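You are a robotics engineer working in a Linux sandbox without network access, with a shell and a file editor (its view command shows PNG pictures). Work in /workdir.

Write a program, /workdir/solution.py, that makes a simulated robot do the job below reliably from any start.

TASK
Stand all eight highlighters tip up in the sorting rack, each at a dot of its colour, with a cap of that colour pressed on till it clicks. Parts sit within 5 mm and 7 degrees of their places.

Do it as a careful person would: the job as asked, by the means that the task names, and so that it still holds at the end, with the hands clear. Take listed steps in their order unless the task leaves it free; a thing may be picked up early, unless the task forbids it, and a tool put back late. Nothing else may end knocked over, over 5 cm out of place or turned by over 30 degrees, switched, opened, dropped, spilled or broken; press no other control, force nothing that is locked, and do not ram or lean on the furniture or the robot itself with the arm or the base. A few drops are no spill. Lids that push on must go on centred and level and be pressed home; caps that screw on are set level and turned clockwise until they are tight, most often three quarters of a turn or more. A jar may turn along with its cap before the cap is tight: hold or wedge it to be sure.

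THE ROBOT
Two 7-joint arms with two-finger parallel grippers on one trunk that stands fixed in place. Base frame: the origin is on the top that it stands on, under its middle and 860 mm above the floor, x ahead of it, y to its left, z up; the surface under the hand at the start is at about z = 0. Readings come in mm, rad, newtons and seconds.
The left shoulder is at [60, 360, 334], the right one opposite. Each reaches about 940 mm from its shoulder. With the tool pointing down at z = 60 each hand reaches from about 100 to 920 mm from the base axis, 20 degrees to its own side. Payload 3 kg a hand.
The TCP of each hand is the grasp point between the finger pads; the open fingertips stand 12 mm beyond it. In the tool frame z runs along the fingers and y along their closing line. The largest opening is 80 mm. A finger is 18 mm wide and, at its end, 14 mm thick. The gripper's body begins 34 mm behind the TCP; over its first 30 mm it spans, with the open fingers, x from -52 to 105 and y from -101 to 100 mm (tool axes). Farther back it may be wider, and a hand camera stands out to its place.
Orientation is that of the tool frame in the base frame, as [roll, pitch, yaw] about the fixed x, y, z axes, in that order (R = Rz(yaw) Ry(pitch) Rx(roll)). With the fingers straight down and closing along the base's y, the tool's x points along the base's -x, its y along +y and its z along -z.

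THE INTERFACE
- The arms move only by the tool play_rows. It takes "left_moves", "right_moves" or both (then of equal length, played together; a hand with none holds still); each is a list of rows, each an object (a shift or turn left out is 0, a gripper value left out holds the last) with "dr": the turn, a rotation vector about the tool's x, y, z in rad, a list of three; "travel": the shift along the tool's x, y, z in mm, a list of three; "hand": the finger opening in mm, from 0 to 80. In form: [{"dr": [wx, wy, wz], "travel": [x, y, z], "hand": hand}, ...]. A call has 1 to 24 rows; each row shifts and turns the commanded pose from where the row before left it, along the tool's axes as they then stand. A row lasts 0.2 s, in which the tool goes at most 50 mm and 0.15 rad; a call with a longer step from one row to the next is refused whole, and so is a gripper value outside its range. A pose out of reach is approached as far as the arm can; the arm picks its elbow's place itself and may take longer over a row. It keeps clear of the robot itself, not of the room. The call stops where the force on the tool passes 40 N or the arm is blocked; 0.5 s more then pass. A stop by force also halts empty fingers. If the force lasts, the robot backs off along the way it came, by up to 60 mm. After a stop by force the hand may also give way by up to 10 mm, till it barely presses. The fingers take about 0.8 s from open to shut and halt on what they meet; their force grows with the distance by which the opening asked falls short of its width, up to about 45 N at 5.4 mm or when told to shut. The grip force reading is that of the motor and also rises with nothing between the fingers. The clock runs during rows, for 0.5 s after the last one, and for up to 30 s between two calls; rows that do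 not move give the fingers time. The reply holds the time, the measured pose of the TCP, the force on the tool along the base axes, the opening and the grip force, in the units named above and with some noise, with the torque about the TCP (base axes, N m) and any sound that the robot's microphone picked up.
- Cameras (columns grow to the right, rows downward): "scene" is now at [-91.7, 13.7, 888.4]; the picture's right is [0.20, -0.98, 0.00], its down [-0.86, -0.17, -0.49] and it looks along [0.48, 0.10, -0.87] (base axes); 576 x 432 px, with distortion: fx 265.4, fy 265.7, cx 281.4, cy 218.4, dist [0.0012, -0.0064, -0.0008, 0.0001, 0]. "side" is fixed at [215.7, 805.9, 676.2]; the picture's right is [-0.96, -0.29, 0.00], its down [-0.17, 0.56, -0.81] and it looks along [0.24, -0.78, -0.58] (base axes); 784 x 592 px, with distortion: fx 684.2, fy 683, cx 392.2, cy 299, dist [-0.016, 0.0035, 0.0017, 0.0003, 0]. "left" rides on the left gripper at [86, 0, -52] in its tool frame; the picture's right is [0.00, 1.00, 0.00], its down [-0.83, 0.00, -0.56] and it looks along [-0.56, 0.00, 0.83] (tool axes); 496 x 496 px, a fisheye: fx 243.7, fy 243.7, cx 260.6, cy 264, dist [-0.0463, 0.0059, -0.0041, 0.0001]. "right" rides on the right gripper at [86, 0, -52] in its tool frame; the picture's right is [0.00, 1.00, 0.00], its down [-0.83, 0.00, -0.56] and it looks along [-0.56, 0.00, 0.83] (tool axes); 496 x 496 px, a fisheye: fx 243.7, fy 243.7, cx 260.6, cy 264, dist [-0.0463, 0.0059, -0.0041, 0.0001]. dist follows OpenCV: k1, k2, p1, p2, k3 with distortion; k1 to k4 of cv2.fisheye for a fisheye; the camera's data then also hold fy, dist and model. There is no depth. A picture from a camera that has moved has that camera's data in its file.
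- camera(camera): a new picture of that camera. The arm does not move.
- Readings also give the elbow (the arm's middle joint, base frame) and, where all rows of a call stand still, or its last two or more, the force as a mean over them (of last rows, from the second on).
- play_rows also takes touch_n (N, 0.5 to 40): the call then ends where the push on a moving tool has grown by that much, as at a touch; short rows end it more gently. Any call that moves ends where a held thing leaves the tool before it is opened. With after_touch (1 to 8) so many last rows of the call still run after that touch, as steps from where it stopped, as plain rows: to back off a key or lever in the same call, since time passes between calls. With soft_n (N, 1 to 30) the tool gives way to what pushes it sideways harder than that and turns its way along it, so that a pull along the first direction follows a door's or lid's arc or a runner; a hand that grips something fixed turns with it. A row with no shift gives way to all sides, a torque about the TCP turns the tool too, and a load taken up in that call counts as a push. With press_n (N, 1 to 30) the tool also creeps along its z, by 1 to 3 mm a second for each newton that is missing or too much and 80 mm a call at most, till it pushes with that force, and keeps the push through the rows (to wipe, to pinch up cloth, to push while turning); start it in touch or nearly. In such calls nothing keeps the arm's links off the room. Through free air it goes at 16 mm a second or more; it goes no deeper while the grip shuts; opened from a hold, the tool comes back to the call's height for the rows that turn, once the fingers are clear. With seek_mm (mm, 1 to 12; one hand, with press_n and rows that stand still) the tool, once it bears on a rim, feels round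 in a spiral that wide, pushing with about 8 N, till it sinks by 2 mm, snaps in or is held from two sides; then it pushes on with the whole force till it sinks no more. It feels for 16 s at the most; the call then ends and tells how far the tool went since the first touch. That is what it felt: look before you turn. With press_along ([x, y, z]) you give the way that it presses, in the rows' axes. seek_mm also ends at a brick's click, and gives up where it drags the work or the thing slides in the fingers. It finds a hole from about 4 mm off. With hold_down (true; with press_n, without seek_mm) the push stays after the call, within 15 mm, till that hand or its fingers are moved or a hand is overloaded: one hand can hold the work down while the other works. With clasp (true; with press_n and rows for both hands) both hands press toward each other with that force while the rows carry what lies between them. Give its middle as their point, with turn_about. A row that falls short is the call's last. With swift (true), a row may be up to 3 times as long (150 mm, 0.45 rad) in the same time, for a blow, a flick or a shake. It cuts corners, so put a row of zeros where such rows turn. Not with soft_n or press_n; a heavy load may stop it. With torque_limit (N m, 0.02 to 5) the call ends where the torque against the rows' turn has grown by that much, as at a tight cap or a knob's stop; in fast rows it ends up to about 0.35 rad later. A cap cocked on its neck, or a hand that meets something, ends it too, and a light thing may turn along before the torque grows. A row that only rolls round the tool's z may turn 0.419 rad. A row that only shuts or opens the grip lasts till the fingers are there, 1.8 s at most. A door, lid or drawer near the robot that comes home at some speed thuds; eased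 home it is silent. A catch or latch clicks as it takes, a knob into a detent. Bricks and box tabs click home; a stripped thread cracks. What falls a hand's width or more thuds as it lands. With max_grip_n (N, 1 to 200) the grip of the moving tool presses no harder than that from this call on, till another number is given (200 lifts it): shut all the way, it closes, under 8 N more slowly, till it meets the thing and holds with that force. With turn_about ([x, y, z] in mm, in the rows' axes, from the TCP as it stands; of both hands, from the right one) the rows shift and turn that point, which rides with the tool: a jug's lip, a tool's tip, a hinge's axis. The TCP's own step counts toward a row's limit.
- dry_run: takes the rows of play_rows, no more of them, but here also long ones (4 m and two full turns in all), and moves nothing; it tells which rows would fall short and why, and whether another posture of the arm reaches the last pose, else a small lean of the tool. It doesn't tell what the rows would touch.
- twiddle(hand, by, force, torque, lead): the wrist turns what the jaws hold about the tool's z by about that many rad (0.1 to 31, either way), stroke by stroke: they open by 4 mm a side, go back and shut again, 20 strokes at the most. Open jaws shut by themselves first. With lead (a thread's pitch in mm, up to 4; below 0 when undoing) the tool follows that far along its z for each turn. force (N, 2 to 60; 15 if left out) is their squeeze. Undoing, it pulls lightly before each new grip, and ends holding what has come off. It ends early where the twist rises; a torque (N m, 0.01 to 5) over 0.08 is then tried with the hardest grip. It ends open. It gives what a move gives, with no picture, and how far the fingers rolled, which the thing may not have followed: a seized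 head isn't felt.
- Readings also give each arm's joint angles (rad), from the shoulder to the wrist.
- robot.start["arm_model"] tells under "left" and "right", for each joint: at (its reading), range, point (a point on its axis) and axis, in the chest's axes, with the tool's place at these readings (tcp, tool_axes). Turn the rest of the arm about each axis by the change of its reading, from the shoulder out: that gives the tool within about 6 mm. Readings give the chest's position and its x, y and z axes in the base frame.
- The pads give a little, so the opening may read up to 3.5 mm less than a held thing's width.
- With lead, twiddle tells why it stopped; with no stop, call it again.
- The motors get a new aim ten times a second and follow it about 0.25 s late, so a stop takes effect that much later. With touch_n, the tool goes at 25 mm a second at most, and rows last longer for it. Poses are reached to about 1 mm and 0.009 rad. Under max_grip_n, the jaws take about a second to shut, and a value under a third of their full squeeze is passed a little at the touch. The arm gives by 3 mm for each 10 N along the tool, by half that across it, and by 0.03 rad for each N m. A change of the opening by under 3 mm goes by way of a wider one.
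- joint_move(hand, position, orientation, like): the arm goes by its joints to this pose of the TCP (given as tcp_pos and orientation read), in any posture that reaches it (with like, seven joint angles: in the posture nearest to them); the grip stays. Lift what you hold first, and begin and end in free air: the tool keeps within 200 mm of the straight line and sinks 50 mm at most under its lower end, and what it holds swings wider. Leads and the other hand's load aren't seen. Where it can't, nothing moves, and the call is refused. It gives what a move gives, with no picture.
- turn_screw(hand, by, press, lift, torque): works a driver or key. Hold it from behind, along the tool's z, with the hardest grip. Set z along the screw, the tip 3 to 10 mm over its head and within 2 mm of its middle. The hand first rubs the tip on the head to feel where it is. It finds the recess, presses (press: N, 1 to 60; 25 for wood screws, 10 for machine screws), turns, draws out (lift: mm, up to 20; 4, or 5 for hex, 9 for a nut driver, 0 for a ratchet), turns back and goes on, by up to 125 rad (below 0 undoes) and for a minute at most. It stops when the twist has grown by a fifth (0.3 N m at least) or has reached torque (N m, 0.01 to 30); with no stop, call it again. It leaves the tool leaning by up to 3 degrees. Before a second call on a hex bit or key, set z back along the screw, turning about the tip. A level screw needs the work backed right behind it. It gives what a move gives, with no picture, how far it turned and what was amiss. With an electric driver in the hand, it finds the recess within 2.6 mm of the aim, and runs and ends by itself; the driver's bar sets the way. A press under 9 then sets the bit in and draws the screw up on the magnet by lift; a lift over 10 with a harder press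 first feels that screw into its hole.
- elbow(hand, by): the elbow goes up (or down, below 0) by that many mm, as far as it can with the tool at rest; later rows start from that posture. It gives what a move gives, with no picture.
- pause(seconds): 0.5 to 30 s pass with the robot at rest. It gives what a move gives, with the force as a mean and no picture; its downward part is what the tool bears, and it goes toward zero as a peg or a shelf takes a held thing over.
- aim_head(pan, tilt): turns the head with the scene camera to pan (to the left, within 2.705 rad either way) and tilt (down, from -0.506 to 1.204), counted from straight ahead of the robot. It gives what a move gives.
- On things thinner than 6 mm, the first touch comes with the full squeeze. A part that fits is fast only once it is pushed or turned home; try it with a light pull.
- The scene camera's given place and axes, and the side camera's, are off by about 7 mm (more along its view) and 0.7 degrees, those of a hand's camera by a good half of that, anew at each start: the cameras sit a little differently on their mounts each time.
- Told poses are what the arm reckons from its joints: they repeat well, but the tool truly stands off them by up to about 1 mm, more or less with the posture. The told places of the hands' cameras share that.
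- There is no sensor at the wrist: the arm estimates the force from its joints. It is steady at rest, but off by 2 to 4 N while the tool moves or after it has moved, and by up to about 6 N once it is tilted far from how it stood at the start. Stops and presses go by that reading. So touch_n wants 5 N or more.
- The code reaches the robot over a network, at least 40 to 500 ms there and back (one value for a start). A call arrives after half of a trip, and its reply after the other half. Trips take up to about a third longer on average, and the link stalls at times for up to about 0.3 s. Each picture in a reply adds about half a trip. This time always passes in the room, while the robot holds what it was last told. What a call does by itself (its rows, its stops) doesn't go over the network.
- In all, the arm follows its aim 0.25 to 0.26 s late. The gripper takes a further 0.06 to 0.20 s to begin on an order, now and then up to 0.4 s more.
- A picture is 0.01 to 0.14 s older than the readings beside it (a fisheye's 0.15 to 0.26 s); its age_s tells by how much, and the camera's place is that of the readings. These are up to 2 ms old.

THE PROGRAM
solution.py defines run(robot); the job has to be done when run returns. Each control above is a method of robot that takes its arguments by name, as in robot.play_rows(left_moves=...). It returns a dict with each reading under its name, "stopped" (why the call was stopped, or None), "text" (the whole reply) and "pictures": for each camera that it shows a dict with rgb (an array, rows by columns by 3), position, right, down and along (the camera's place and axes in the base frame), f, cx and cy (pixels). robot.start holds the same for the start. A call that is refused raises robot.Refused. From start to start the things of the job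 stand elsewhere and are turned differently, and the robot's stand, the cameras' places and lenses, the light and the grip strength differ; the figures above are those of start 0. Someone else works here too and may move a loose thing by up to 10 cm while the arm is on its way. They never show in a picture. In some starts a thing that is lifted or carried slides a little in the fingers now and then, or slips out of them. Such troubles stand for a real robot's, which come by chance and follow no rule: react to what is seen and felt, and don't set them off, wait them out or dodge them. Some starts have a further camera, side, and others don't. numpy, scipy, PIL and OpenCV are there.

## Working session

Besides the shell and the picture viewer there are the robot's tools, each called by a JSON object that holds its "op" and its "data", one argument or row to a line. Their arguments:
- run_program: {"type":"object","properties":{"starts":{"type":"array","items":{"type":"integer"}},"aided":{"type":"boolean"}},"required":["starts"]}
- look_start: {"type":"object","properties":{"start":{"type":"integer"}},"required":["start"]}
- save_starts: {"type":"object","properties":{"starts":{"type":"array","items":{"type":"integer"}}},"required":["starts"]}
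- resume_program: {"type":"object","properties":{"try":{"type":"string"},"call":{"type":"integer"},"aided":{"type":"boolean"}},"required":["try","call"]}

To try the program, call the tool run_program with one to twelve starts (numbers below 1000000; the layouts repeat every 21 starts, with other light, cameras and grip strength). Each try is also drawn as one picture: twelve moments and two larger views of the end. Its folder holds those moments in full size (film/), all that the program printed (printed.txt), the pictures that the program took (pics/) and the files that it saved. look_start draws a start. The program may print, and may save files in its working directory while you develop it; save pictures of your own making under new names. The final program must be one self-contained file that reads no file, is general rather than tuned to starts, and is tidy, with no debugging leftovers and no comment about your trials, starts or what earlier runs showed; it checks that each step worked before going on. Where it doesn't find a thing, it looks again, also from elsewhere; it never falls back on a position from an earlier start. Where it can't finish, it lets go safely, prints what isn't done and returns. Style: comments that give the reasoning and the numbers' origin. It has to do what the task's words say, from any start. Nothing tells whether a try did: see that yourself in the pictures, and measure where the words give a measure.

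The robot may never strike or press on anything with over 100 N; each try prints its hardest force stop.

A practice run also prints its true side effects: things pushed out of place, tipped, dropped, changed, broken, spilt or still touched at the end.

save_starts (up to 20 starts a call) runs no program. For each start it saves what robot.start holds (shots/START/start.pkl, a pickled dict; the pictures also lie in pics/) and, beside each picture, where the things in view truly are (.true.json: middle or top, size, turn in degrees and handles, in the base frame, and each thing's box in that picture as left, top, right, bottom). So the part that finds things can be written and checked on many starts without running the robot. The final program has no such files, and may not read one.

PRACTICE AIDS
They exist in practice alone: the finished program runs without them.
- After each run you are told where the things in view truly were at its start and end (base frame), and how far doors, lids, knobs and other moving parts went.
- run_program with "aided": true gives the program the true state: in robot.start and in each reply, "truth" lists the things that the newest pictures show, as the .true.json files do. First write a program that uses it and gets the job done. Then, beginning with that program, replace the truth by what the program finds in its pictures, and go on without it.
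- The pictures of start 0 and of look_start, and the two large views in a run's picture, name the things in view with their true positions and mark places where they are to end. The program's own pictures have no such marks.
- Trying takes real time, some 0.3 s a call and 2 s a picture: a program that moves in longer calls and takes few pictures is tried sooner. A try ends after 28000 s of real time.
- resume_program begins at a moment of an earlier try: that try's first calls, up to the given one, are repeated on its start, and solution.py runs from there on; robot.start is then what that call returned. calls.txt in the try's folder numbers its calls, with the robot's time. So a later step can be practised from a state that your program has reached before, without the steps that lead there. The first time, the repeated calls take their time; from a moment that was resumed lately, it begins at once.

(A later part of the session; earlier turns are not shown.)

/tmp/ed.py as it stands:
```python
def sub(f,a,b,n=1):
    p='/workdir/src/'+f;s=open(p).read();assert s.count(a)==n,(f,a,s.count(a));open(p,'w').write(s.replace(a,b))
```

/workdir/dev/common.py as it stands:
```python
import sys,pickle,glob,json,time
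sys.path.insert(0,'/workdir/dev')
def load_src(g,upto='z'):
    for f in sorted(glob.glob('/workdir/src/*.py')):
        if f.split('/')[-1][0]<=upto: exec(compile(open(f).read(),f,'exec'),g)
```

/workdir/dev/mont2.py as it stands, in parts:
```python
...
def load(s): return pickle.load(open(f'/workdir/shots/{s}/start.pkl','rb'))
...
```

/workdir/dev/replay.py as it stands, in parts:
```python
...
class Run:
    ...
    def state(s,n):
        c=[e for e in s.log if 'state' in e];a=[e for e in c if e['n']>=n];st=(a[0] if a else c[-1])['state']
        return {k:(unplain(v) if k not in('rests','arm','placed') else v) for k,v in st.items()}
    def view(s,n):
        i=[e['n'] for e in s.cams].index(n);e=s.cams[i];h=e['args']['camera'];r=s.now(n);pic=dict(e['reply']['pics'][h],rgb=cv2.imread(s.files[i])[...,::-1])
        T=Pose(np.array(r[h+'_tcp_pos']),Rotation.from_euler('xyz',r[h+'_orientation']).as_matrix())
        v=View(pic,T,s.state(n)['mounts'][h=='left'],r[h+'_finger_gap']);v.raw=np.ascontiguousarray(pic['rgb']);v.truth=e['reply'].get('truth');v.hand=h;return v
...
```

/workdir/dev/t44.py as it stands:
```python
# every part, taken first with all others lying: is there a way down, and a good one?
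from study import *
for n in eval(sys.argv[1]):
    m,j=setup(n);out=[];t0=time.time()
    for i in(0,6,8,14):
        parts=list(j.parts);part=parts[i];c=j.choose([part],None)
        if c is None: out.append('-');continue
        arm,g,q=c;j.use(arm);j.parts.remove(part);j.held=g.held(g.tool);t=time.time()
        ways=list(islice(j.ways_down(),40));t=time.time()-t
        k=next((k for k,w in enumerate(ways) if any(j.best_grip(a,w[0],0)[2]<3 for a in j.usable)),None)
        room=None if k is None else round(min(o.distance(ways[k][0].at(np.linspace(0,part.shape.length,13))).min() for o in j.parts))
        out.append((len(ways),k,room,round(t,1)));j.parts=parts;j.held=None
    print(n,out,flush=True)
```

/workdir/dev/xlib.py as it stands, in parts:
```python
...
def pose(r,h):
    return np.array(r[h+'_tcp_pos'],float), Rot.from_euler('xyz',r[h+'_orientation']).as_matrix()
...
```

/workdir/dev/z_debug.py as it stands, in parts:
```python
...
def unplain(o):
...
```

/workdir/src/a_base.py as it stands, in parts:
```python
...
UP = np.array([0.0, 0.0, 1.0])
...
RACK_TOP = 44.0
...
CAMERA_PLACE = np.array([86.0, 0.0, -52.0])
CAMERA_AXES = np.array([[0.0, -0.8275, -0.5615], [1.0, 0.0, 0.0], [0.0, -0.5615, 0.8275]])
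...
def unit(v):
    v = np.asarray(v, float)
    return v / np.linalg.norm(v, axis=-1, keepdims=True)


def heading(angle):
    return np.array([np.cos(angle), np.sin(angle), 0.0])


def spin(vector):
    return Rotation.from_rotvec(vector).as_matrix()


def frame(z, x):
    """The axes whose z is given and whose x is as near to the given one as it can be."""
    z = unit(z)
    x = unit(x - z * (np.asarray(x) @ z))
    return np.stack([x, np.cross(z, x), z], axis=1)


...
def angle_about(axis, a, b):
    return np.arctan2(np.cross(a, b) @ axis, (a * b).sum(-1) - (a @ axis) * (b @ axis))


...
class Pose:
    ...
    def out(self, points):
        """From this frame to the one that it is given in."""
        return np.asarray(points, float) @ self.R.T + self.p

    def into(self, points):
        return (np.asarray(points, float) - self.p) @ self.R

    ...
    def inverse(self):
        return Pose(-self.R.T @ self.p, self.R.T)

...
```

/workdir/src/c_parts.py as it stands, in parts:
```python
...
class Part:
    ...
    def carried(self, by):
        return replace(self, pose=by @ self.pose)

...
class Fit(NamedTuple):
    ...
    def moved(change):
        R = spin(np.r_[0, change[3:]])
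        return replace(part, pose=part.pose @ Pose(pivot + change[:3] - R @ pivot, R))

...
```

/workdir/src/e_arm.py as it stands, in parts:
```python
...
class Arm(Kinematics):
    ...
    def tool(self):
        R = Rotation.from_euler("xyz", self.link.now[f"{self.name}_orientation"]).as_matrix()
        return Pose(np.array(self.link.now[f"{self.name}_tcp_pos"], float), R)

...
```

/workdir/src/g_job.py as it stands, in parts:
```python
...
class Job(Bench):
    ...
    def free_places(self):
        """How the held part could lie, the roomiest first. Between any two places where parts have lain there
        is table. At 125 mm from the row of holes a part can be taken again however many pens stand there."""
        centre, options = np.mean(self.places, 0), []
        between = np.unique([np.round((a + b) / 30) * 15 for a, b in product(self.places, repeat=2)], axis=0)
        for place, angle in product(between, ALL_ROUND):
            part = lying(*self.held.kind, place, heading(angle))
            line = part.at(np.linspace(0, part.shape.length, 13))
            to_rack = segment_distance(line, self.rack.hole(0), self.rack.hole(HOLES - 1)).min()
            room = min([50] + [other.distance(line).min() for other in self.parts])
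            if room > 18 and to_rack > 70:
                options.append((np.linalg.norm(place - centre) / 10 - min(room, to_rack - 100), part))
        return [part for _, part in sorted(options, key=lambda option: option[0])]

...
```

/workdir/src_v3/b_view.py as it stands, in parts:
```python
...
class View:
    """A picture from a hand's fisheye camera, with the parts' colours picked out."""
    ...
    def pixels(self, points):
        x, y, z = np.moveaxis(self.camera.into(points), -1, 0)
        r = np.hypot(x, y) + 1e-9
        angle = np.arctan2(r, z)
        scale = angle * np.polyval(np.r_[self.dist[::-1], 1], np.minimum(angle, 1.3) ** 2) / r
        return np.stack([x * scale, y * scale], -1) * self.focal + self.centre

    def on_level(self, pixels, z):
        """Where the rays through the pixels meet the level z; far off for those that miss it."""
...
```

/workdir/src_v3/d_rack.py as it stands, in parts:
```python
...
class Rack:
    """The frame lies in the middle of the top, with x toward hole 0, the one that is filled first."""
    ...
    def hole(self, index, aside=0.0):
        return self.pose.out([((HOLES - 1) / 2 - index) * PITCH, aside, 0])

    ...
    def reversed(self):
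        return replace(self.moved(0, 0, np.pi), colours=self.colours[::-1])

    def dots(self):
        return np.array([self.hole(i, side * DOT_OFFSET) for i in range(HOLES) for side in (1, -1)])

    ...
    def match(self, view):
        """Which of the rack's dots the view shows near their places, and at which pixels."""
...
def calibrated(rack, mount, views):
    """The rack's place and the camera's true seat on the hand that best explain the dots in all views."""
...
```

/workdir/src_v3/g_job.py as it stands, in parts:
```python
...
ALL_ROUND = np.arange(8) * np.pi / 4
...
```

```bash
cd /workdir && cat > /tmp/e4.py <<'E'
exec(open('/tmp/ed.py').read())
sub('g_job.py','''        for place, angle in product(between, ALL_ROUND):''','''        for place, angle in product(between, np.arange(16) * np.pi / 8):''')
E
python /tmp/e4.py; (python dev/t44.py "[1,2,3,9]" & python dev/t44.py "[13,16,17,18]"; wait); tail -7 solution.py > /tmp/stand.py; cat /tmp/stand.py; ./build.sh debug 3 && cat dev/z_faults.py >> solution.py && tail -6 /tmp/stand.py >> solution.py; tail -8 solution.py
```

```text
13 [(6, 0, 20, 1.0), (7, 0, 27, 1.0), (40, 0, 51, 1.3), (29, 0, 51, 1.3)]
1 [(5, 2, 26, 1.0), (9, 0, 26, 1.0), (36, 0, 42, 1.5), (40, 0, 50, 1.3)]
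16 [(6, 1, 18, 0.9), (14, 0, 34, 1.0), (23, 0, 40, 1.2), (28, 0, 38, 1.2)]
2 [(6, 2, 23, 1.0), (12, 0, 26, 1.0), (20, 0, 36, 1.3), (37, 0, 44, 1.3)]
17 [(10, 0, 23, 0.9), (21, 0, 25, 1.0), (37, 0, 42, 1.3), (40, 0, 49, 1.2)]
3 [(4, 0, 22, 0.9), (14, 0, 22, 0.9), (32, 0, 54, 1.3), (40, 0, 37, 1.2)]
18 [(6, 0, 32, 0.9), (10, 0, 24, 0.9), (25, 0, 47, 1.2), (40, 0, 31, 1.2)]
9 [(8, 0, 21, 0.9), (10, 0, 21, 0.9), (22, 0, 48, 1.2), (35, 0, 40, 1.2)]
MAXCALLS = 1100
KINDS = ['stand']
_f0 = Job.fetch
def _f1(j, hole, shape):
    if F.plan is None: F.rng = np.random.default_rng(0); F.job = j; F.plan = {0: 'stand', 1: 'stand', 3: 'stand', 4: 'stand'}
    return _f0(j, hole, shape)
Job.fetch = _f1
1764 solution.py
SEED = 0; NFAULTS = 4; KINDS = ['lift', 'carry', 'carry', 'wait', 'entry', 'move', 'rack']
MAXCALLS = 1100
KINDS = ['stand']
_f0 = Job.fetch
def _f1(j, hole, shape):
    if F.plan is None: F.rng = np.random.default_rng(0); F.job = j; F.plan = {0: 'stand', 1: 'stand', 3: 'stand', 4: 'stand'}
    return _f0(j, hole, shape)
Job.fetch = _f1
```

{"op": "run_program", "data": {
  "starts": [14,10],
  "aided": true
}}

```text
start 14: the program ran to its end; ended at 789 s after 427 calls; force stops 0; side effects: none; picture: runs/022_start14/film.png
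truly, at the start (base frame, mm): highlighter middle [476.0, 97.0, 7.0], turned 178.0 degrees; highlighter middle [309.0, 200.0, 7.0], turned -2.0 degrees; highlighter middle [328.0, 109.0, 7.0], turned -179.0 degrees; highlighter middle [385.0, 329.0, 7.0], turned -174.0 degrees; highlighter middle [538.0, 289.0, 7.0], turned 90.0 degrees; highlighter middle [218.0, 271.0, 7.0], turned -5.0 degrees; highlighter middle [351.0, 50.0, 7.0], turned -81.0 degrees; highlighter middle [486.0, 222.0, 7.0], turned -172.0 degrees; highlighter cap middle [429.0, 179.0, 8.0], turned -179.0 degrees; highlighter cap middle [202.0, 34.0, 8.0], turned 1.0 degrees; highlighter cap middle [293.0, 368.0, 8.0], turned -86.0 degrees; highlighter cap middle [356.0, 235.0, 8.0], turned 9.0 degrees; highlighter cap middle [428.0, 268.0, 8.0], turned -177.0 degrees; highlighter cap middle [486.0, 357.0, 8.0], turned 178.0 degrees; highlighter cap middle [269.0, 311.0, 8.0], turned 12.0 degrees; highlighter cap middle [430.0, 345.0, 8.0], turned -169.0 degrees
truly, at the end (base frame, mm): highlighter middle [382.0, 158.0, 7.0], turned -134.0 degrees; highlighter middle [481.0, -185.0, 72.0], turned -4.0 degrees; highlighter middle [321.0, 144.0, 7.0], turned 45.0 degrees; highlighter middle [385.0, 329.0, 7.0], turned -174.0 degrees; highlighter middle [538.0, 289.0, 7.0], turned 90.0 degrees; highlighter middle [218.0, 271.0, 7.0], turned -5.0 degrees; highlighter middle [481.0, -218.0, 72.0], turned -9.0 degrees; highlighter middle [480.0, -151.0, 72.0], turned -9.0 degrees; highlighter cap middle [429.0, 179.0, 8.0], turned -179.0 degrees; highlighter cap middle [479.0, -186.0, 128.0], turned -50.0 degrees; highlighter cap middle [293.0, 368.0, 8.0], turned -86.0 degrees; highlighter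 cap middle [356.0, 235.0, 8.0], turned 9.0 degrees; highlighter cap middle [428.0, 268.0, 8.0], turned -177.0 degrees; highlighter cap middle [486.0, 357.0, 8.0], turned 178.0 degrees; highlighter cap middle [481.0, -221.0, 128.0], turned 12.0 degrees; highlighter cap middle [478.0, -151.0, 128.0], turned -91.0 degrees
[8 12s] rack found
[23 40s] cal True right [84.4, 4.1, -48.2] [0.0, 0.3, -0.1] rack [480.0, -99.9] -89.7
[40 71s] cal True left [93.1, -0.7, -56.5] [-0.3, 0.2, -0.0] rack [480.0, -99.8] -90.0
[40 71s] search ['rp', 'yp', 'gp', 'pp', 'rc', 'yc', 'gc', 'pc']
[49 85s] surveyed 16 parts
[49 85s] purple pen l [475, 97] h85 l0.17 g24
[64 115s] *** DROP stand purple pen [570.0, -39.8, 197.7]
    odd: []
Hole 1: (injected) the thing left the hand
[66 118s] recover
[71 127s] search ['pp']
[92 161s] purple pen l [571, -94] h105.0 l0.42 g40 k2.356194490192345
[102 178s] lay down purple pen
[109 191s] purple pen r [350, 50] h85 l0.17 g24
   foot [1.1, -0.2, 41.8] F [-1.8, 1.7, 3.1]  stopped in row 9 (right hand): the force on the tool changed
   foot [-0.2, -2.8, 44.0] F [-1.3, 0.6, 4.8]  stopped in row 6 (right hand): the force on the tool changed
[135 241s] purple cap r [271, 312] h26 l0.17 g34
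[151 273s] *** DROP stand purple cap [386.7, -41.3, 176.1]
    odd: [('cap', [388.0, -93.0, 24.0], 0)]
Hole 1: (injected) the thing left the hand
[153 276s] recover
[158 283s] search ['pc']
[179 318s] purple cap r [390, -93] h24.0 l0.42 g40 k4.71238898038469
[189 334s] lay down purple cap
[196 349s] purple cap r [239, 175] h26 l0.17 g34
   held d[0.3, 1.1, -4.6] a2.2 sh0.74 gap15.0 err[0.6, -0.9, 2.6]
[215 390s] yellow pen r [309, 200] h85 l0.17 g24
[235 427s] yellow cap r [204, 34] h26 l0.17 g34
[251 461s] *** DROP stand yellow cap [332.4, -50.3, 174.6]
    odd: [('cap', [351.0, -99.0, 24.0], 0)]
Hole 2: (injected) the thing left the hand
[253 464s] recover
[261 478s] inspect [1] [1]
[261 478s] search ['yc']
[284 513s] yellow cap l [352, -98] h24.0 l0.42 g40 k2.356194490192345
   held d[-0.8, 1.9, -1.6] a4.3 sh0.62 gap18.8 err[-0.7, 2.5, -4.0]
[294 531s] lay down yellow cap
[301 545s] yellow cap r [282, 157] h26 l0.17 g34
[322 588s] red pen r [328, 109] h85 l0.17 g24
[337 619s] *** DROP stand red pen [389.2, 27.7, 196.3]
    odd: []
Hole 3: (injected) the thing left the hand
[339 622s] recover
[346 636s] inspect [2] [0]
[346 636s] search ['rp']
[372 678s] red pen l [390, -25] h105.0 l0.42 g40
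[382 693s] lay down red pen
[389 709s] red pen l [487, 224] h85 l0.17 g24
[408 747s] red cap l [427, 345] h26 l0.3 g34
stopped early

start 10: the program ran to its end; ended at 774 s after 459 calls; force stops 0; side effects: none; picture: runs/022_start10/film.png
truly, at the start (base frame, mm): highlighter middle [417.0, 98.0, 7.0], turned -176.0 degrees; highlighter middle [256.0, 206.0, 7.0], turned -1.0 degrees; highlighter middle [259.0, 104.0, 7.0], turned 176.0 degrees; highlighter middle [334.0, 284.0, 7.0], turned -170.0 degrees; highlighter middle [490.0, 290.0, 7.0], turned 90.0 degrees; highlighter middle [177.0, 246.0, 7.0], turned -4.0 degrees; highlighter middle [270.0, 42.0, 7.0], turned -90.0 degrees; highlighter middle [419.0, 213.0, 7.0], turned 173.0 degrees; highlighter cap middle [363.0, 175.0, 8.0], turned -173.0 degrees; highlighter cap middle [151.0, 38.0, 8.0], turned 2.0 degrees; highlighter cap middle [247.0, 365.0, 8.0], turned -91.0 degrees; highlighter cap middle [311.0, 188.0, 8.0], turned 13.0 degrees; highlighter cap middle [380.0, 270.0, 8.0], turned -177.0 degrees; highlighter cap middle [443.0, 337.0, 8.0], turned 179.0 degrees; highlighter cap middle [231.0, 313.0, 8.0], turned 3.0 degrees; highlighter cap middle [395.0, 347.0, 8.0], turned 176.0 degrees
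truly, at the end (base frame, mm): highlighter middle [234.0, -31.0, 7.0], turned -68.0 degrees; highlighter middle [430.0, -185.0, 72.0], turned 7.0 degrees; highlighter middle [430.0, -151.0, 72.0], turned -18.0 degrees; highlighter middle [334.0, 284.0, 7.0], turned -170.0 degrees; highlighter middle [490.0, 290.0, 7.0], turned 90.0 degrees; highlighter middle [177.0, 246.0, 7.0], turned -4.0 degrees; highlighter middle [430.0, -219.0, 72.0], turned -3.0 degrees; highlighter middle [419.0, 213.0, 7.0], turned 173.0 degrees; highlighter cap middle [428.0, -221.0, 128.0], turned -49.0 degrees; highlighter cap middle [151.0, 38.0, 8.0], turned 2.0 degrees; highlighter cap middle [247.0, 365.0, 8.0], turned -91.0 degrees; highlighter cap middle [311.0, 188.0, 8.0], turned 13.0 degrees; highlighter cap middle [429.0, -187.0, 128.0], turned -35.0 degrees; highlighter cap middle [443.0, 337.0, 8.0], turned 179.0 degrees; highlighter cap middle [231.0, 313.0, 8.0], turned 3.0 degrees; highlighter cap middle [428.0, -151.0, 128.0], turned -92.0 degrees

[76 126s] inspect [0] [0]
[76 126s] search ['pp']
[102 164s] purple pen l [341, -95] h105.0 l0.42 g40
[112 182s] lay down purple pen
[119 195s] purple pen r [270, 42] h85 l0.17 g24
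   rack [2.5, -1.4] 8
   foot [-0.4, 1.0, 41.2] F [-0.4, 1.2, -0.9]  stopped in row 10 (right hand): the force on the tool change
   foot [0.9, -1.5, 43.6] F [-1.4, 1.2, 2.9]  stopped in row 6 (right hand): the force on the tool changed
   foot [-1.1, 0.3, 41.8] F [0.5, 1.2, 0.7]  stopped in row 9 (right hand): the force on the tool changed
[147 242s] purple cap r [361, 175] h26 l0.17 g34
[163 274s] *** DROP stand purple cap [340.0, -45.1, 173.2]
    odd: [('cap', [341.0, -96.0, 24.0], 0)]
Hole 1: (injected) the thing left the hand
[165 276s] recover
[173 290s] inspect [0] [1]
[173 290s] search ['pc']
[196 324s] purple cap l [342, -97] h24.0 l0.42 g40 k1.5707963267948966
[206 341s] lay down purple cap
[213 355s] purple cap r [244, 26] h26 l0.17 g34
[234 395s] yellow pen r [256, 207] h85 l0.17 g24
   foot [0.0, -0.2, 43.5] F [-0.5, 3.1, -1.2]  stopped in row 10 (right hand): the force on the tool change
   foot [0.3, -1.4, 43.8] F [0.5, 1.6, 0.2]  stopped in row 8 (right hand): the force on the tool changed
   foot [-0.7, -0.5, 43.3] F [0.4, 1.5, -1.5]  stopped in row 7 (right hand): the force on the tool changed
[260 436s] yellow cap r [378, 270] h26 l0.17 g29
[276 469s] *** DROP stand yellow cap [339.6, -11.6, 174.8]
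    odd: [('cap', [342.0, -61.0, 24.0], 0)]
Hole 2: (injected) the thing left the hand
[278 472s] recover
[288 488s] inspect [1] [1]
[288 488s] search ['yc']
[309 514s] yellow cap l [344, -62] h24.0 l0.42 g40 k1.5707963267948966
   held d[-4.0, 1.3, -1.3] a3.8 sh0.65 gap19.4 err[-4.7, 2.3, -0.9]
[319 531s] lay down yellow cap
[326 546s] yellow cap r [244, 24] h26 l0.17 g34
[347 585s] red pen r [259, 103] h85 l0.08 g24
[362 612s] *** DROP stand red pen [343.1, 27.3, 189.7]
    odd: []
Hole 3: (injected) the thing left the hand
[364 615s] recover
[368 621s] search ['rp']
[394 658s] red pen l [342, -25] h105.0 l0.42 g40
[404 675s] lay down red pen
[411 689s] red pen r [274, 113] h85 l0.17 g24
   foot [0.4, 1.1, 42.0] F [-2.3, 2.9, -1.3]  stopped in row 11 (right hand): the force on the tool change
   foot [-0.4, -0.9, 43.1] F [0.1, 2.4, 0.3]  stopped in row 7 (right hand): the force on the tool changed
   foot [-2.1, 0.8, 42.3] F [-0.3, 2.1, 1.0]  stopped in row 9 (right hand): the force on the tool changed
[439 736s] red cap r [393, 347] h18 l0.08 g34
stopped early
```

```bash
cd /workdir && cat dev/t32.py; cat > dev/t45.py <<'E'
# for each pen insertion: believed foot vs truth at the first touch, in the hand's ahead / side axes
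from replay import *
rows=[]
for name in sys.argv[1:]:
  for d in sorted(glob.glob(f'/workdir/runs/{name}*')):
    R=Run(d.split('/workdir/')[1]);L=R.log
    marks=[(i,e) for i,e in enumerate(L) if e['name']=='@sight_hole' and e['state']['held'] is not None and e['state']['held'][1][1]=='pen']
    for i,e in marks:
        st=R.state(e['n']);st={k:unplain(e['state'][k]) for k in('rack','held','done')};h=e['state']['arm'];hole=next(k for k in range(8) if st['done'][k]==0)
        touches=[]
        for f in L[i+1:]:
            if f['name']=='@sight_hole' or f['name']=='joint_move': break
            if f['name']=='play_rows' and 'touch_n' in f['args']: touches.append(f['reply'])
        if not touches: continue
        def foot(r):
            T=Pose(np.array(r[h+'_tcp_pos']),Rotation.from_euler('xyz',r[h+'_orientation']).as_matrix());return T,st['held'].carried(T)
        T,p=foot(touches[0]);a=unit(T.R[:,2]*[1,1,0]);B=np.array([a,np.cross(UP,a)]);H=st['rack'].hole(hole)
        offs=[B@(foot(r)[1].pose.p-H) for r in touches];rim=p.pose.p[2]>32
        s=''
        if touches[0].get('truth'):
            c=min((np.array(t['centre']) for t in touches[0]['truth']),key=lambda c:np.linalg.norm(c-p.middle));s=f'penerr {B@(p.middle-c)}'
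            Tl,pl=foot(touches[-1]);last=[f['reply'] for f in L[i+1:i+40] if 'reply' in f and f['reply'].get('truth')][-1]
            c=min((np.array(t['centre']) for t in last['truth'] if 'cap' not in t['name']),key=lambda c:np.linalg.norm(c-H-28*UP));s+=f' holeerr {B@(H-c)}'
        rows.append((d.split('/')[-1],h,hole,rim,offs[0],offs[-1]))
        if rim: print(d.split('/')[-1],e['n'],h,hole,len(touches),'first',offs[0],'last',offs[-1],s)
print(len(rows),sum(r[3] for r in rows))
for h in('left','right'):
    o=np.array([r[4] for r in rows if r[1]==h and not r[3]]);print(h,len(o),o.mean(0),o.std(0),sum(r[3] for r in rows if r[1]==h))
E
python dev/t45.py 018 019 020 022
```

```text
from replay import *
rows=[]
for name in sys.argv[1:]:
    R=Run(name);L=R.log
    for i,e in enumerate(L):
        if e['name']=='@sight_hole' and e['state']['held'] and e['state']['held'][1][1]=='pen':
            st={k:unplain(x) for k,x in e['state'].items() if k in('rack','held')};h=e['args'][0];arm=e['state']['arm']
            nxt=[x for x in L[i:i+12] if x['name']=='play_rows' and 'reply' in x]
            k=[j for j,x in enumerate(nxt) if 'touch_n' in x['args']]
            if not k: continue
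            k=k[0]
            def tool(r): return Pose(np.array(r[arm+'_tcp_pos']),Rotation.from_euler('xyz',r[arm+'_orientation']).as_matrix())
            r0,r1=nxt[k-1]['reply'],nxt[k]['reply'];T0,T1=tool(r0),tool(r1);hole=st['rack'].hole(h)
            F=frame(UP,T0.R[:,2]*[1,1,0])  # x ahead, y left
            p0=st['held'].carried(T0);p1=st['held'].carried(T1)
            s=f"{name[4:]:11s} h{h} {arm[0]} entry foot {((p0.pose.p-hole)@F)[:2]} end foot {((p1.pose.p-hole*[1,1,0])@F)}"
            row=[*((p0.pose.p-hole)@F)[:2],*((p1.pose.p-hole)@F)[:2]]
            if r0.get('truth'):
                t=min(r0['truth'][:8],key=lambda t:np.linalg.norm(np.array(t['centre'])-p0.middle));d=(np.array(t['centre'])-p0.middle)@F
                last=[x for x in L if 'reply' in x and x['reply'].get('truth')][-1]['reply']['truth']
                later=[x for x in L[i:i+25] if 'reply' in x and x['reply'].get('truth')][-1]['reply']['truth']
                u=min(later[:8],key=lambda t:np.linalg.norm((np.array(t['centre'])-hole)[:2]));dh=((np.array(u['centre'])-hole)@F)[:2]
                s+=f" true-est mid {d} tilt {t['tilt']} est {np.degrees(np.arccos(p0.axis[2])):.1f} hole {dh}";row+=[*d,*dh]
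            if p1.pose.p[2]>30:
                r2=nxt[k+1]['reply'];p2=st['held'].carried(tool(r2));s+=f" RIM -> {((p2.at(36)-hole*[1,1,0])@F)} foot {((p2.at(0)-hole*[1,1,0])@F)} dT {np.array(r1[arm+'_ft_torque'])@F-np.array(r0[arm+'_ft_torque'])@F}"
            if len(row)>4 or 'RIM' in s: print(s)
            rows.append(row)
for n in {len(r) for r in rows}:
    a=np.array([r for r in rows if len(r)==n]);print(len(a),'mean',a.mean(0),'sd',a.std(0))
018_start1051 227 right 4 1 first [ 0.45 -0.19] last [ 0.45 -0.19] 
018_start1051 303 right 5 1 first [-0.37 -0.1 ] last [-0.37 -0.1 ] 
018_start2111 278 right 5 1 first [0.09 0.5 ] last [0.09 0.5 ] 
018_start4217 145 left 2 1 first [1.05 0.43] last [1.05 0.43] 
018_start4217 371 right 7 1 first [-0.08 -0.78] last [-0.08 -0.78] 
019_start10502 301 right 5 1 first [-0.22  0.48] last [-0.22  0.48] 
019_start21003 195 left 2 1 first [0.88 0.52] last [0.88 0.52] 
019_start42007 64 left 0 1 first [0.58 0.19] last [0.58 0.19] 
019_start42007 147 left 2 1 first [0.61 0.61] last [0.61 0.61] 
019_start52508 65 left 0 1 first [1.26 1.38] last [1.26 1.38] 
019_start63009 265 right 5 1 first [-1.22  0.02] last [-1.22  0.02] 
019_start73512 105 left 1 1 first [ 0.19 -0.66] last [ 0.19 -0.66] 
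020_start15 114 left 1 3 first [1.24 0.58] last [ 0.97 -0.41] penerr [1.   1.02] holeerr [ 0.12 -0.69]
020_start18 233 left 2 4 first [0.46 0.32] last [-1.15  0.12] penerr [ 0.12 -0.02] holeerr [ 0.87 -1.28]
020_start18 501 right 7 3 first [-0.8   0.76] last [-0.21 -1.52] penerr [-0.74 -0.1 ] holeerr [-0.5   0.48]
020_start19 154 right 2 3 first [0.57 0.18] last [ 0.39 -1.79] penerr [1.04 0.55] holeerr [-0.44  0.6 ]
020_start19 408 left 7 3 first [0.07 0.82] last [-0.35 -0.92] penerr [-0.73 -0.32] holeerr [ 0.48 -1.74]
020_start20 242 right 3 3 first [-0.12  0.43] last [-0.44 -1.38] penerr [ 1.07 -0.43] holeerr [ 0.38 -0.65]
022_start10 135 right 0 4 first [-0.96 -0.43] last [-1.87 -0.66] penerr [0.52 0.04] holeerr [1.33 2.33]
022_start10 248 right 1 4 first [0.21 0.05] last [-2.64 -0.24] penerr [-0.38 -0.17] holeerr [1.75 1.72]
022_start10 427 right 2 4 first [-1.07  0.43] last [-2.02 -0.35] penerr [-0.27  0.21] holeerr [1.73 1.99]
022_start14 125 right 0 3 first [0.18 1.11] last [-0.08 -1.03] penerr [ 0.76 -0.63] holeerr [-0.15 -0.42]
148 22
left 55 [0.08 0.06] [0.59 0.48] 9
right 71 [-0.08  0.04] [0.45 0.48] 13
```

```bash
cd /workdir && cat > dev/t46.py <<'E'
from replay import *
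R=Run(sys.argv[1]);h=sys.argv[2];M0=Pose(CAMERA_PLACE, frame(CAMERA_AXES[:, 2], CAMERA_AXES[:, 0]))
st=R.state(60);rack=st['rack'];first=R.marks('note')[0]
def V(n,m):
    v=R.view(n);v.camera=v.tool@m;return v
cal=[e['n'] for e in R.cams if e['args']['camera']==h and 8<e['n']<first-4];waits=[n for n in R.marks('sight_rack') if R.view(n).hand==h]
cal=[n for n in cal if abs(np.linalg.norm(R.view(n).camera.p-rack.pose.p)-210)<15]
print(cal,waits)
def show(tag,r,m,ns):
    print(tag,'mount',m.p,np.degrees(Rotation.from_matrix(M0.R.T@m.R).as_rotvec()),'rack',r.pose.p)
    for n in ns:
        v=V(n,m);k,px=r.match(v);d=v.on_level(px,RACK_TOP)-r.dots()[k];print('   ',n,len(k),'cam',v.camera.p,'look',v.camera.R[:,2],'shift',d.mean(0)[:2],'sd',d.std(0)[:2],'px',np.abs(v.pixels(r.dots()[k])-px).mean().round(2))
r,m=calibrated(rack,M0,[V(n,M0) for n in cal]);show('initial',r,m,cal+waits)
r,m=calibrated(rack,M0,[V(n,M0) for n in cal+waits[:1]]);show('with 1',r,m,cal+waits)
E
python dev/t46.py 022_start10 right
```

```text
[13, 16, 19, 22, 25] [135, 228, 248, 341, 427, 453]
initial mount [ 87.22  -0.09 -49.24] [-0.49 -0.32  0.84] rack [429.23 -99.93  44.  ]
    13 16 cam [ 431.27 -109.27  252.02] look [ 0.07 -0.24 -0.97] shift [0.06 0.08] sd [0.09 0.13] px 0.12
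    16 16 cam [342.11   3.33 202.19] look [ 0.54 -0.65 -0.53] shift [ 0.   -0.23] sd [0.09 0.12] px 0.18
    19 16 cam [443.55 -87.93 250.99] look [ 0.16  0.13 -0.98] shift [-0.08  0.15] sd [0.07 0.17] px 0.15
    22 16 cam [ 530.39 -190.86  201.99] look [-0.63  0.57 -0.53] shift [0.09 0.26] sd [0.11 0.21] px 0.21
    25 16 cam [413.83 -43.66 243.05] look [ 0.    0.01 -1.  ] shift [-0.03 -0.34] sd [0.1  0.13] px 0.24
    135 8 cam [340.97 -51.19 247.48] look [-0.   -0.71 -0.7 ] shift [ 4.42 -1.12] sd [0.53 0.58] px 2.42
    228 4 cam [341.49 -55.56 281.21] look [ 0.01 -0.72 -0.69] shift [ 5.32 -1.52] sd [0.35 0.39] px 2.6
    248 10 cam [343.95 -20.96 248.88] look [-0.   -0.71 -0.7 ] shift [ 3.51 -1.57] sd [0.53 0.64] px 2.04
    341 5 cam [342.95 -23.18 282.77] look [-0.   -0.72 -0.7 ] shift [ 4.6  -1.33] sd [0.34 0.4 ] px 2.22
    427 11 cam [344.07  17.47 247.87] look [-0.01 -0.72 -0.69] shift [ 3.27 -1.63] sd [0.62 0.65] px 1.88
    453 5 cam [339.55  21.26 268.52] look [ 0.01 -0.78 -0.63] shift [ 4.34 -1.51] sd [0.39 0.4 ] px 2.03
with 1 mount [ 86.47  -0.88 -49.47] [-0.29  0.19 -0.08] rack [429.22 -99.9   44.  ]
    13 16 cam [ 430.74 -110.25  251.98] look [ 0.08 -0.24 -0.97] shift [0.08 0.17] sd [0.07 0.12] px 0.14
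    16 16 cam [341.88   2.36 202.69] look [ 0.54 -0.64 -0.54] shift [ 0.01 -0.41] sd [0.09 0.17] px 0.26
    19 16 cam [444.66 -88.   250.91] look [ 0.15  0.14 -0.98] shift [-0.07  0.21] sd [0.08 0.17] px 0.17
    22 16 cam [ 530.47 -189.87  202.49] look [-0.63  0.56 -0.54] shift [0.06 0.42] sd [0.13 0.17] px 0.26
    25 16 cam [414.41 -42.73 242.82] look [-0.  0. -1.] shift [-0.07 -0.51] sd [0.06 0.17] px 0.32
    135 8 cam [341.76 -50.84 246.77] look [-0.01 -0.72 -0.7 ] shift [ 0.08 -0.09] sd [0.11 0.17] px 0.1
    228 3 cam [342.29 -55.21 280.51] look [-0.   -0.72 -0.69] shift [ 0.1  -0.71] sd [0.07 0.07] px 0.26
    248 9 cam [344.73 -20.61 248.17] look [-0.01 -0.71 -0.7 ] shift [-0.38 -0.52] sd [0.08 0.22] px 0.38
    341 5 cam [343.73 -22.83 282.06] look [-0.01 -0.72 -0.7 ] shift [-0.09 -0.38] sd [0.09 0.2 ] px 0.18
    427 10 cam [344.85  17.81 247.15] look [-0.01 -0.73 -0.69] shift [-0.12 -0.53] sd [0.06 0.22] px 0.27
    453 5 cam [340.35  21.54 267.8 ] look [-0.   -0.78 -0.63] shift [-0.14 -0.38] sd [0.09 0.25] px 0.19
```

```bash
cd /workdir && cat > dev/t47.py <<'E'
# collect dots of calibration and waiting views
from replay import *
from multiprocessing import Pool
def job(name):
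    R=Run(name);st=R.state(60);first=R.marks('note')[0];out=dict(name=name)
    rack=R.state(first)['rack']
    if rack.colours[0]!='purple': rack=rack.reversed()
    out['rack']=(rack.pose.p,rack.pose.R)
    for h in('left','right'):
        L=[]
        for e in R.cams:
            n=e['n']
            if e['args']['camera']!=h or n<8: continue
            kind='cal' if n<first-2 else 'wait' if n in R.marks('sight_rack') else 'note' if n in R.marks('note') else None
            if kind is None or (kind=='note' and n>70): continue
            v=R.view(n)
            if kind=='cal' and abs(np.linalg.norm(v.camera.p-rack.pose.p)-210)>15: kind='find'
            r=rack if kind!='wait' else R.state(n+.5)['rack']
            k,px=r.match(v)
            if len(k)>=2: L.append(dict(n=n,kind=kind,tool=(v.tool.p,v.tool.R),k=k,px=px,focal=v.focal,centre=v.centre,dist=v.dist,done=sum(R.state(n)['done'])))
        out[h]=L
    return out
if __name__=='__main__':
    names=[d.split('/')[-1] for d in sorted(glob.glob('/workdir/runs/01[89]_*')+glob.glob('/workdir/runs/02[02]_*'))]
    with Pool(2) as p: out=p.map(job,names)
    pickle.dump(out,open('/workdir/dev/t47.pkl','wb'))
    for o in out: print(o['name'],o['rack'][0],np.degrees(np.arctan2(*o['rack'][1][1::-1,0])).round(2),[[sum(v['kind']==k for v in o[h]) for k in('find','cal','note','wait')] for h in('left','right')])
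E
python dev/t47.py
```

```text
018_start1051 [479.27 -99.92  44.  ] -90.24 [[1, 5, 2, 6], [0, 5, 1, 10]]
018_start2111 [ 516.29 -120.33   44.  ] -44.89 [[1, 5, 1, 7], [1, 5, 1, 9]]
018_start3155 [ 480.01 -100.47   44.  ] -90.06 [[1, 5, 2, 7], [0, 5, 0, 9]]
018_start4217 [ 479.51 -150.37   44.  ] -90.25 [[1, 5, 3, 7], [1, 5, 0, 9]]
019_start10502 [479.84 -99.84  44.  ] -90.03 [[1, 5, 2, 6], [0, 5, 1, 10]]
019_start21003 [ 480.25 -149.51   44.  ] -90.04 [[1, 5, 3, 12], [1, 5, 0, 7]]
019_start31504 [ 480.55 -200.04   44.  ] -89.93 [[1, 5, 2, 11], [1, 5, 0, 5]]
019_start42007 [ 479.96 -149.25   44.  ] -89.89 [[1, 5, 3, 9], [1, 5, 0, 7]]
019_start52508 [480.79 -99.4   44.  ] -89.71 [[1, 5, 3, 8], [0, 5, 0, 8]]
019_start63009 [ 479.99 -149.78   44.  ] -90.0 [[1, 5, 2, 8], [0, 5, 0, 8]]
019_start73512 [ 430.25 -199.95   44.  ] -90.13 [[1, 5, 3, 9], [0, 5, 0, 7]]
019_start84013 [429.62 -99.96  44.  ] -90.17 [[1, 5, 2, 5], [0, 5, 1, 11]]
020_start14 [479.84 -99.48  44.  ] -90.11 [[1, 5, 3, 6], [1, 5, 0, 9]]
020_start15 [ 480.27 -149.87   44.  ] -90.05 [[1, 5, 1, 8], [1, 5, 2, 8]]
020_start16 [ 480.   -149.04   44.  ] -89.93 [[1, 5, 2, 8], [0, 5, 1, 10]]
020_start18 [ 479.98 -150.2    44.  ] -90.08 [[1, 5, 2, 9], [0, 5, 0, 7]]
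020_start19 [479.98 -99.69  44.  ] -89.9 [[1, 5, 3, 8], [0, 5, 0, 8]]
020_start20 [479.85 -99.84  44.  ] -90.15 [[1, 5, 4, 7], [0, 5, 0, 10]]
022_start10 [430.3  -99.93  44.  ] -90.23 [[1, 5, 1, 0], [1, 5, 1, 6]]
022_start14 [480.   -99.75  44.  ] -90.0 [[1, 5, 3, 2], [1, 5, 0, 4]]
```

```bash
cd /workdir && cat > dev/t48.py <<'E'
from replay import *
D=pickle.load(open('/workdir/dev/t47.pkl','rb'));M0=Pose(CAMERA_PLACE, frame(CAMERA_AXES[:, 2], CAMERA_AXES[:, 0]));COL=tuple({'p':'purple','y':'yellow','r':'red','g':'green'}[k] for k in 'pyrgygpr')
def mk(d,m):
    v=View.__new__(View);v.tool=Pose(*d['tool']);v.camera=v.tool@m;v.focal,v.centre,v.dist=d['focal'],d['centre'],d['dist'];return v
def cal(rack,ds,sp=None,sr=None,px=.3,geo=False):
    n=len(ds)
    def errors(x):
        r=rack.moved(*x[:3]);dots=r.dots();seat=M0@Pose(x[3:6],spin(x[6:9]));o=[];e=x[9:9+6*n].reshape(n,6)
        if geo: dots=r.pose.out(r.pose.into(dots)*[1+x[-3],1+x[-2],1])+x[-1]*UP
        for d,ee in zip(ds,e):
            v=mk(d,seat)
            if sp: v.camera=Pose(v.tool.p+ee[:3],(spin(ee[3:]) if sr else np.eye(3))@v.tool.R)@seat
            o.append(v.pixels(dots[d['k']])-d['px'])
        return np.r_[np.concatenate(o).ravel()/px,x[3:6]/4,x[6:9]/.008,(e[:,:3]/(sp or 1)).ravel(),(e[:,3:]/(sr or 1)).ravel(),x[-3:]/[.02,.02,2]]
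    b=least_squares(errors,np.zeros(12+6*n),loss='soft_l1' if not sp else 'linear',x_scale='jac')
    return rack.moved(*b.x[:3]),M0@Pose(b.x[3:6],spin(b.x[6:9])),b.x[-3:],np.sqrt(np.mean(b.fun[:sum(2*len(d['k']) for d in ds)]**2))*px
V={'now':dict(),'t.5':dict(sp=.5),'t.5 px.15':dict(sp=.5,px=.15),'t.5 r.001':dict(sp=.5,sr=.001,px=.15),'geo':dict(sp=.5,sr=.001,px=.15,geo=True)}
if __name__=='__main__':
  for name,k in V.items():
   for kinds,nw in((('cal',),0),(('cal','find'),0),(('cal',),1)):
    E=[];G=[];RE=[];RES=[]
    for o in D:
        if '2111' in o['name']: continue
        true=Rack(Pose(np.r_[np.round(o['rack'][0][:2],-1),44],frame(UP,heading(-np.pi/2))),COL)
        for h in('left','right'):
            W=[d for d in o[h] if d['kind']=='wait'][:3]
            r,m,g,res=cal(Rack(Pose(*o['rack']),COL),[d for d in o[h] if d['kind'] in kinds]+W[:nw],**k);G.append(g);RES.append(res);RE.append([*(r.pose.p-true.pose.p)[:2],np.degrees(angle_about(UP,true.along,r.along))])
            if W: E.append(np.median([(mk(d,m).on_level(d['px'],RACK_TOP)-true.dots()[d['k']]).mean(0)[:2] for d in W],0))
    E=np.array(E);a=np.linalg.norm(E,axis=1);print(f'{name:10s}',kinds,nw,'mean',E.mean(0),'rms',np.sqrt((a**2).mean()).round(2),'worst',np.sort(a)[-4:],'rack',np.sqrt(np.mean(np.square(RE),0)),'res',np.mean(RES).round(2),*(['geo',np.mean(G,0)*[100,100,1],np.std(G,0)*[100,100,1]] if k.get('geo') else []),flush=True)
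E
time python dev/t48.py
```

```text
now        ('cal',) 0 mean [ 0.24 -0.15] rms 1.33 worst [3.03 3.06 3.82 4.04] rack [0.31 0.33 0.22] res 0.17
now        ('cal', 'find') 0 mean [ 0.13 -0.16] rms 1.28 worst [2.57 2.87 3.77 4.04] rack [0.31 0.33 0.2 ] res 0.17
now        ('cal',) 1 mean [ 0.03 -0.02] rms 1.03 worst [1.17 1.39 3.68 3.95] rack [0.31 0.33 0.13] res 0.18
t.5        ('cal',) 0 mean [ 0.17 -0.15] rms 1.17 worst [1.32 2.66 3.32 4.15] rack [0.31 0.33 0.11] res 0.08
t.5        ('cal', 'find') 0 mean [ 0.07 -0.14] rms 1.18 worst [1.47 2.63 3.64 4.15] rack [0.31 0.32 0.1 ] res 0.08
t.5        ('cal',) 1 mean [ 0.09 -0.12] rms 1.07 worst [1.32 1.91 3.47 4.06] rack [0.3  0.33 0.15] res 0.08
t.5 px.15  ('cal',) 0 mean [ 0.16 -0.15] rms 1.18 worst [1.44 2.68 3.31 4.21] rack [0.31 0.33 0.11] res 0.08
t.5 px.15  ('cal', 'find') 0 mean [ 0.1  -0.13] rms 1.18 worst [1.5  2.65 3.56 4.21] rack [0.32 0.31 0.1 ] res 0.08
t.5 px.15  ('cal',) 1 mean [ 0.13 -0.14] rms 1.08 worst [1.4  2.03 3.4  4.14] rack [0.3  0.33 0.16] res 0.08
t.5 r.001  ('cal',) 0 mean [ 0.17 -0.15] rms 1.18 worst [1.34 2.65 3.41 4.2 ] rack [0.31 0.32 0.1 ] res 0.07
t.5 r.001  ('cal', 'find') 0 mean [ 0.08 -0.12] rms 1.18 worst [1.37 2.67 3.61 4.2 ] rack [0.31 0.31 0.09] res 0.07
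t.5 r.001  ('cal',) 1 mean [ 0.08 -0.1 ] rms 1.06 worst [1.29 1.69 3.49 4.11] rack [0.3  0.33 0.12] res 0.07
geo        ('cal',) 0 mean [ 0.24 -0.26] rms 1.44 worst [2.25 2.25 3.28 4.05] rack [0.3  0.34 0.1 ] res 0.07 geo [-0.13 -0.13  0.12] [0.72 0.71 0.21]
geo        ('cal', 'find') 0 mean [ 0.09 -0.08] rms 1.29 worst [2.09 2.26 3.77 4.05] rack [0.3  0.33 0.09] res 0.07 geo [-0.02 -0.01  0.13] [0.46 0.46 0.21]
geo        ('cal',) 1 mean [0.11 0.03] rms 1.02 worst [0.94 1.11 3.58 4.07] rack [0.29 0.35 0.12] res 0.07 geo [0.1  0.1  0.12] [0.26 0.28 0.18]
real	1m46.695s
user	3m31.738s
sys	0m0.053s
```

```bash
cd /workdir && cat > dev/t49.py <<'E'
from t48 import *
rows=[]
for o in D:
    if '2111' in o['name'] or '42007' in o['name']: continue
    true=Rack(Pose(np.r_[np.round(o['rack'][0][:2],-1),44],frame(UP,heading(-np.pi/2))),COL)
    for h in('left','right'):
        W=[d for d in o[h] if d['kind']=='wait'][:3];row=[]
        if not W: continue
        for k,nw in((V['now'],0),(V['t.5 px.15'],0),(V['now'],1),(V['t.5 px.15'],1),(dict(sp=.3,px=.15),0),(dict(sp=.3,px=.15),1)):
            r,m,g,res=cal(Rack(Pose(*o['rack']),COL),[d for d in o[h] if d['kind']=='cal']+W[:nw],**k)
            row.append(np.linalg.norm(np.median([(mk(d,m).on_level(d['px'],RACK_TOP)-true.dots()[d['k']]).mean(0)[:2] for d in W],0)))
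        rows.append(row)
        if max(row)>1.2: print(o['name'],h,np.array(row),[d['done'] for d in W])
rows=np.array(rows);print(np.sqrt((rows**2).mean(0)),rows.max(0))
E
python dev/t49.py
```

```text
019_start31504 left [0.91 1.44 1.1  1.27 1.43 1.24] [0, 3, 4]
019_start73512 right [0.93 1.31 0.54 1.4  1.3  1.36] [6, 7, 8]
020_start15 right [1.54 0.47 0.57 0.42 0.47 0.46] [0, 6, 8]
020_start18 right [4.04 4.21 3.95 4.14 4.2  4.1 ] [1, 6, 7]
022_start10 right [3.03 0.89 0.74 0.63 0.92 0.66] [0, 1, 2]
[1.09 0.97 0.83 0.89 0.97 0.88] [4.04 4.21 3.95 4.14 4.2  4.1 ]
```

```bash
cd /workdir && cat > /tmp/e5.py <<'E'
exec(open('/tmp/ed.py').read())
s=open('/workdir/src/d_rack.py').read()
a=s.index('    def errors(x):')
s=s[:a]+'''    def errors(x):
        dots, seat = rack.moved(*x[:3]).dots(), mount @ Pose(x[3:6], spin(x[6:9]))
        off = [view.pixels((view.camera @ (view.tool @ seat).inverse()).out(dots[numbers] + stray)) - pixels
               for view, (numbers, pixels), stray in zip(views, matches, x[9:].reshape(-1, 3))]
        # A dot is found to 0.2 pixels, the camera sits within about 4 mm and 0.008 rad of its told place, and
        # in each view the arm strays by some 0.5 mm from where it reckons to be.
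        return np.r_[np.concatenate(off).ravel() / 0.2, x[3:6] / 4, x[6:9] / 0.008, x[9:] / 0.5]

    best = least_squares(errors, np.zeros(9 + 3 * len(views)), loss="soft_l1", x_scale="jac").x
    return rack.moved(*best[:3]), mount @ Pose(best[3:6], spin(best[6:9]))
'''
open('/workdir/src/d_rack.py','w').write(s)
E
python /tmp/e5.py; cat > dev/t50.py <<'E'
from t48 import *
rows=[];t0=time.time()
for o in D:
    if '2111' in o['name'] or '42007' in o['name']: continue
    true=Rack(Pose(np.r_[np.round(o['rack'][0][:2],-1),44],frame(UP,heading(-np.pi/2))),COL)
    for h in('left','right'):
        W=[d for d in o[h] if d['kind']=='wait'][:3];vs=[]
        if not W: continue
        for d in o[h]:
            if d['kind']=='cal': v=mk(d,M0);v.m=d['k'],d['px'];vs.append(v)
        Rack.match=lambda s,v:v.m
        r,m=calibrated(Rack(Pose(*o['rack']),COL),M0,vs)
        rows.append(np.linalg.norm(np.median([(mk(d,m).on_level(d['px'],RACK_TOP)-true.dots()[d['k']]).mean(0)[:2] for d in W],0)))
print(np.sort(rows),(time.time()-t0)/len(rows))
E
python dev/t50.py; (python dev/study.py "range(0,21,2)" > /tmp/s0.txt & python dev/study.py "range(1,21,2)" > /tmp/s1.txt; wait); cat /tmp/s0.txt /tmp/s1.txt | cut -c1-210
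```

```text
[0.14 0.18 0.2  0.26 0.29 0.31 0.32 0.32 0.32 0.33 0.35 0.4  0.44 0.45 0.49 0.5  0.5  0.52 0.6  0.61 0.61 0.66 0.69 0.69 0.72 0.81 0.84 0.89 0.9  0.92 1.07 1.09 1.31
 1.38 4.2 ] 0.1192389760698591
0 16 ..... xx....... 22s jm75 ppL|pcL|ypL|ycL|rpL|rcL|gpR|gcR|ypR|ycL|gpR|gcL|ppL|pcR|rpR|rcR B RELAY|rcR
2 16 ..... ......... 25s jm77 ppL|pcL|ypL|ycL|rpL|rcL|gpR|gcR|ypR|ycL|ppL l0.0 RELAY|gpR|gcL|ppL|pcR|rpR|rcR B RELAY|rcR
4 16 ..... ......... 21s jm82 ppL|pcR|ypR|ycL|rpL|rcL|gpR|gcR|ypL|ycL|gpR|gcL|ppL|pcL|rpL|rcR
6 16 ..... ......... 33s jm97 ppR|pcR|ypR|ycR l0.0 k0.5 B RELAY|ycR|rpR|rcR cr4|gpR|gcR|ypL|ycL l-0.3 k0.5 B RELAY|ycR|gpR RELAY|gpR|gcL|ppR|pcR k0.5 RELAY|pcR|rpL|rcR B RELAY|rcL
8 16 ..... ......... 17s jm78 ppL|pcL|ypL|ycL|rpL|rcL|gpR|gcR|ypR|ycL|gpR|gcL|ppL|pcR|rpR|rcR
10 16 ..... xx....... 23s jm90 ppR|pcR|ypR|ycR|rpR|rcR|gpR|gcR|ypL|ycR k-0.5 B RELAY|ycR|gpR|gcL|ppR|pcR k0.5 RELAY|pcR|rpL|rcR l0.42 B RELAY|rcL
12 16 ..... ......... 20s jm80 ppL|pcL|ypL|ycL|rpL|rcL|gpR|gcR|ypR|ycR|gpR|gcL|ppL|pcR|rpL|rcR B RELAY|rcR
14 16 ..... ......... 20s jm78 ppL|pcL|ypL|ycL|rpL|rcL|gpR|gcR|ypR|ycL|gpR RELAY|gpR|gcL|ppR|pcR|rpR|rcR
16 16 ..... xx....... 22s jm74 ppL|pcL|ypL|ycL|rpL|rcL|gpR|gcR|ypR|ycR cr2|ppR l0.0 RELAY|gpR|gcL|ppL|pcR|rpR|rcR l0.0 B RELAY|rcR
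18 16 ..... ......... 20s jm81 ppL|pcL|ypL|ycL|rpR|rcR|gpR|gcR|ypR|ycL cr3|ppL l-0.3 RELAY|gpR|gcL|ppR|pcR|rpL|rcL
20 16 ..... xx....... 21s jm73 ppL|pcL|ypL|ycL|rpL|rcL|gpR|gcR|ypR|ycL|gpR|gcL|ppR|pcR|rpR|rcR B RELAY|rcR
1 16 ..... ......... 25s jm82 ppR|pcL|ypL|ycL|rpL|rcL|gpR|gcR|ypR|ycR|ppR l0.0 RELAY|gpR RELAY|gpR|gcL|ppL|pcR|rpR|rcR B RELAY|rcR
3 16 ..... ......... 21s jm78 ppL|pcL|ypL|ycL|rpL|rcL|gpR|gcL|ypR|ycL cr2|gpR|gcR|ppL|pcR|rpR|rcR
5 16 ..... .x....... 21s jm72 ppL|pcL|ypL|ycL|rpL|rcL|gpR|gcR|ypR|ycR|gpR|gcL|ppR|pcR|rpR|rcR B RELAY|rcR
7 16 ..... xx....... 22s jm77 ppL|pcL|ypL|ycL|rpL|rcL|gpR|gcR|ypR|ycL|ppL l0.0 RELAY|gpR|gcL|ppL|pcR|rpR|rcR B RELAY|rcR
9 16 ..... xx....... 20s jm75 ppL|pcL|ypL|ycL|rpL|rcL|gpR|gcR|ypR|ycL|gpR|gcL|ppL|pcR|rpR|rcR
11 16 ..... ......... 19s jm93 ppL|pcR|ypL|ycL|rpL|rcR cr3|gpL|gcL|ypR|ycR|gpR|gcR|ppL|pcL|rpR|rcR l0.0 B RELAY|rcR
13 16 ..... ......... 29s jm93 ppR|pcR|ypR|ycR|rpL|rcR|gpR|gcR|ypL|ycR|gpR|gcL|ppR|pcR k0.5 RELAY|pcR|rpR l0.0 B RELAY|rpL|rcR l0.42 B RELAY|rcL
15 16 ..... xx....... 23s jm77 ppL|pcL|ypL|ycL|rpL|rcL|gpR|gcL|ypR|ycL|gpR|gcR|ppL|pcR|rpR|rcR B RELAY|rcR
17 16 ..... ......... 23s jm82 ppR|pcL|ypL|ycL|rpL|rcL|gpR|gcR|ypR|ycL|ppL l0.0 RELAY|gpR|gcL|ppR|pcR|rpR|rcR B RELAY|rcR
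19 16 ..... ......... 19s jm78 ppL|pcR|ypR|ycR|rpR|rcR|gpR|gcR|ypL|ycL|gpR|gcL|ppL|pcL|rpL|rcL
```

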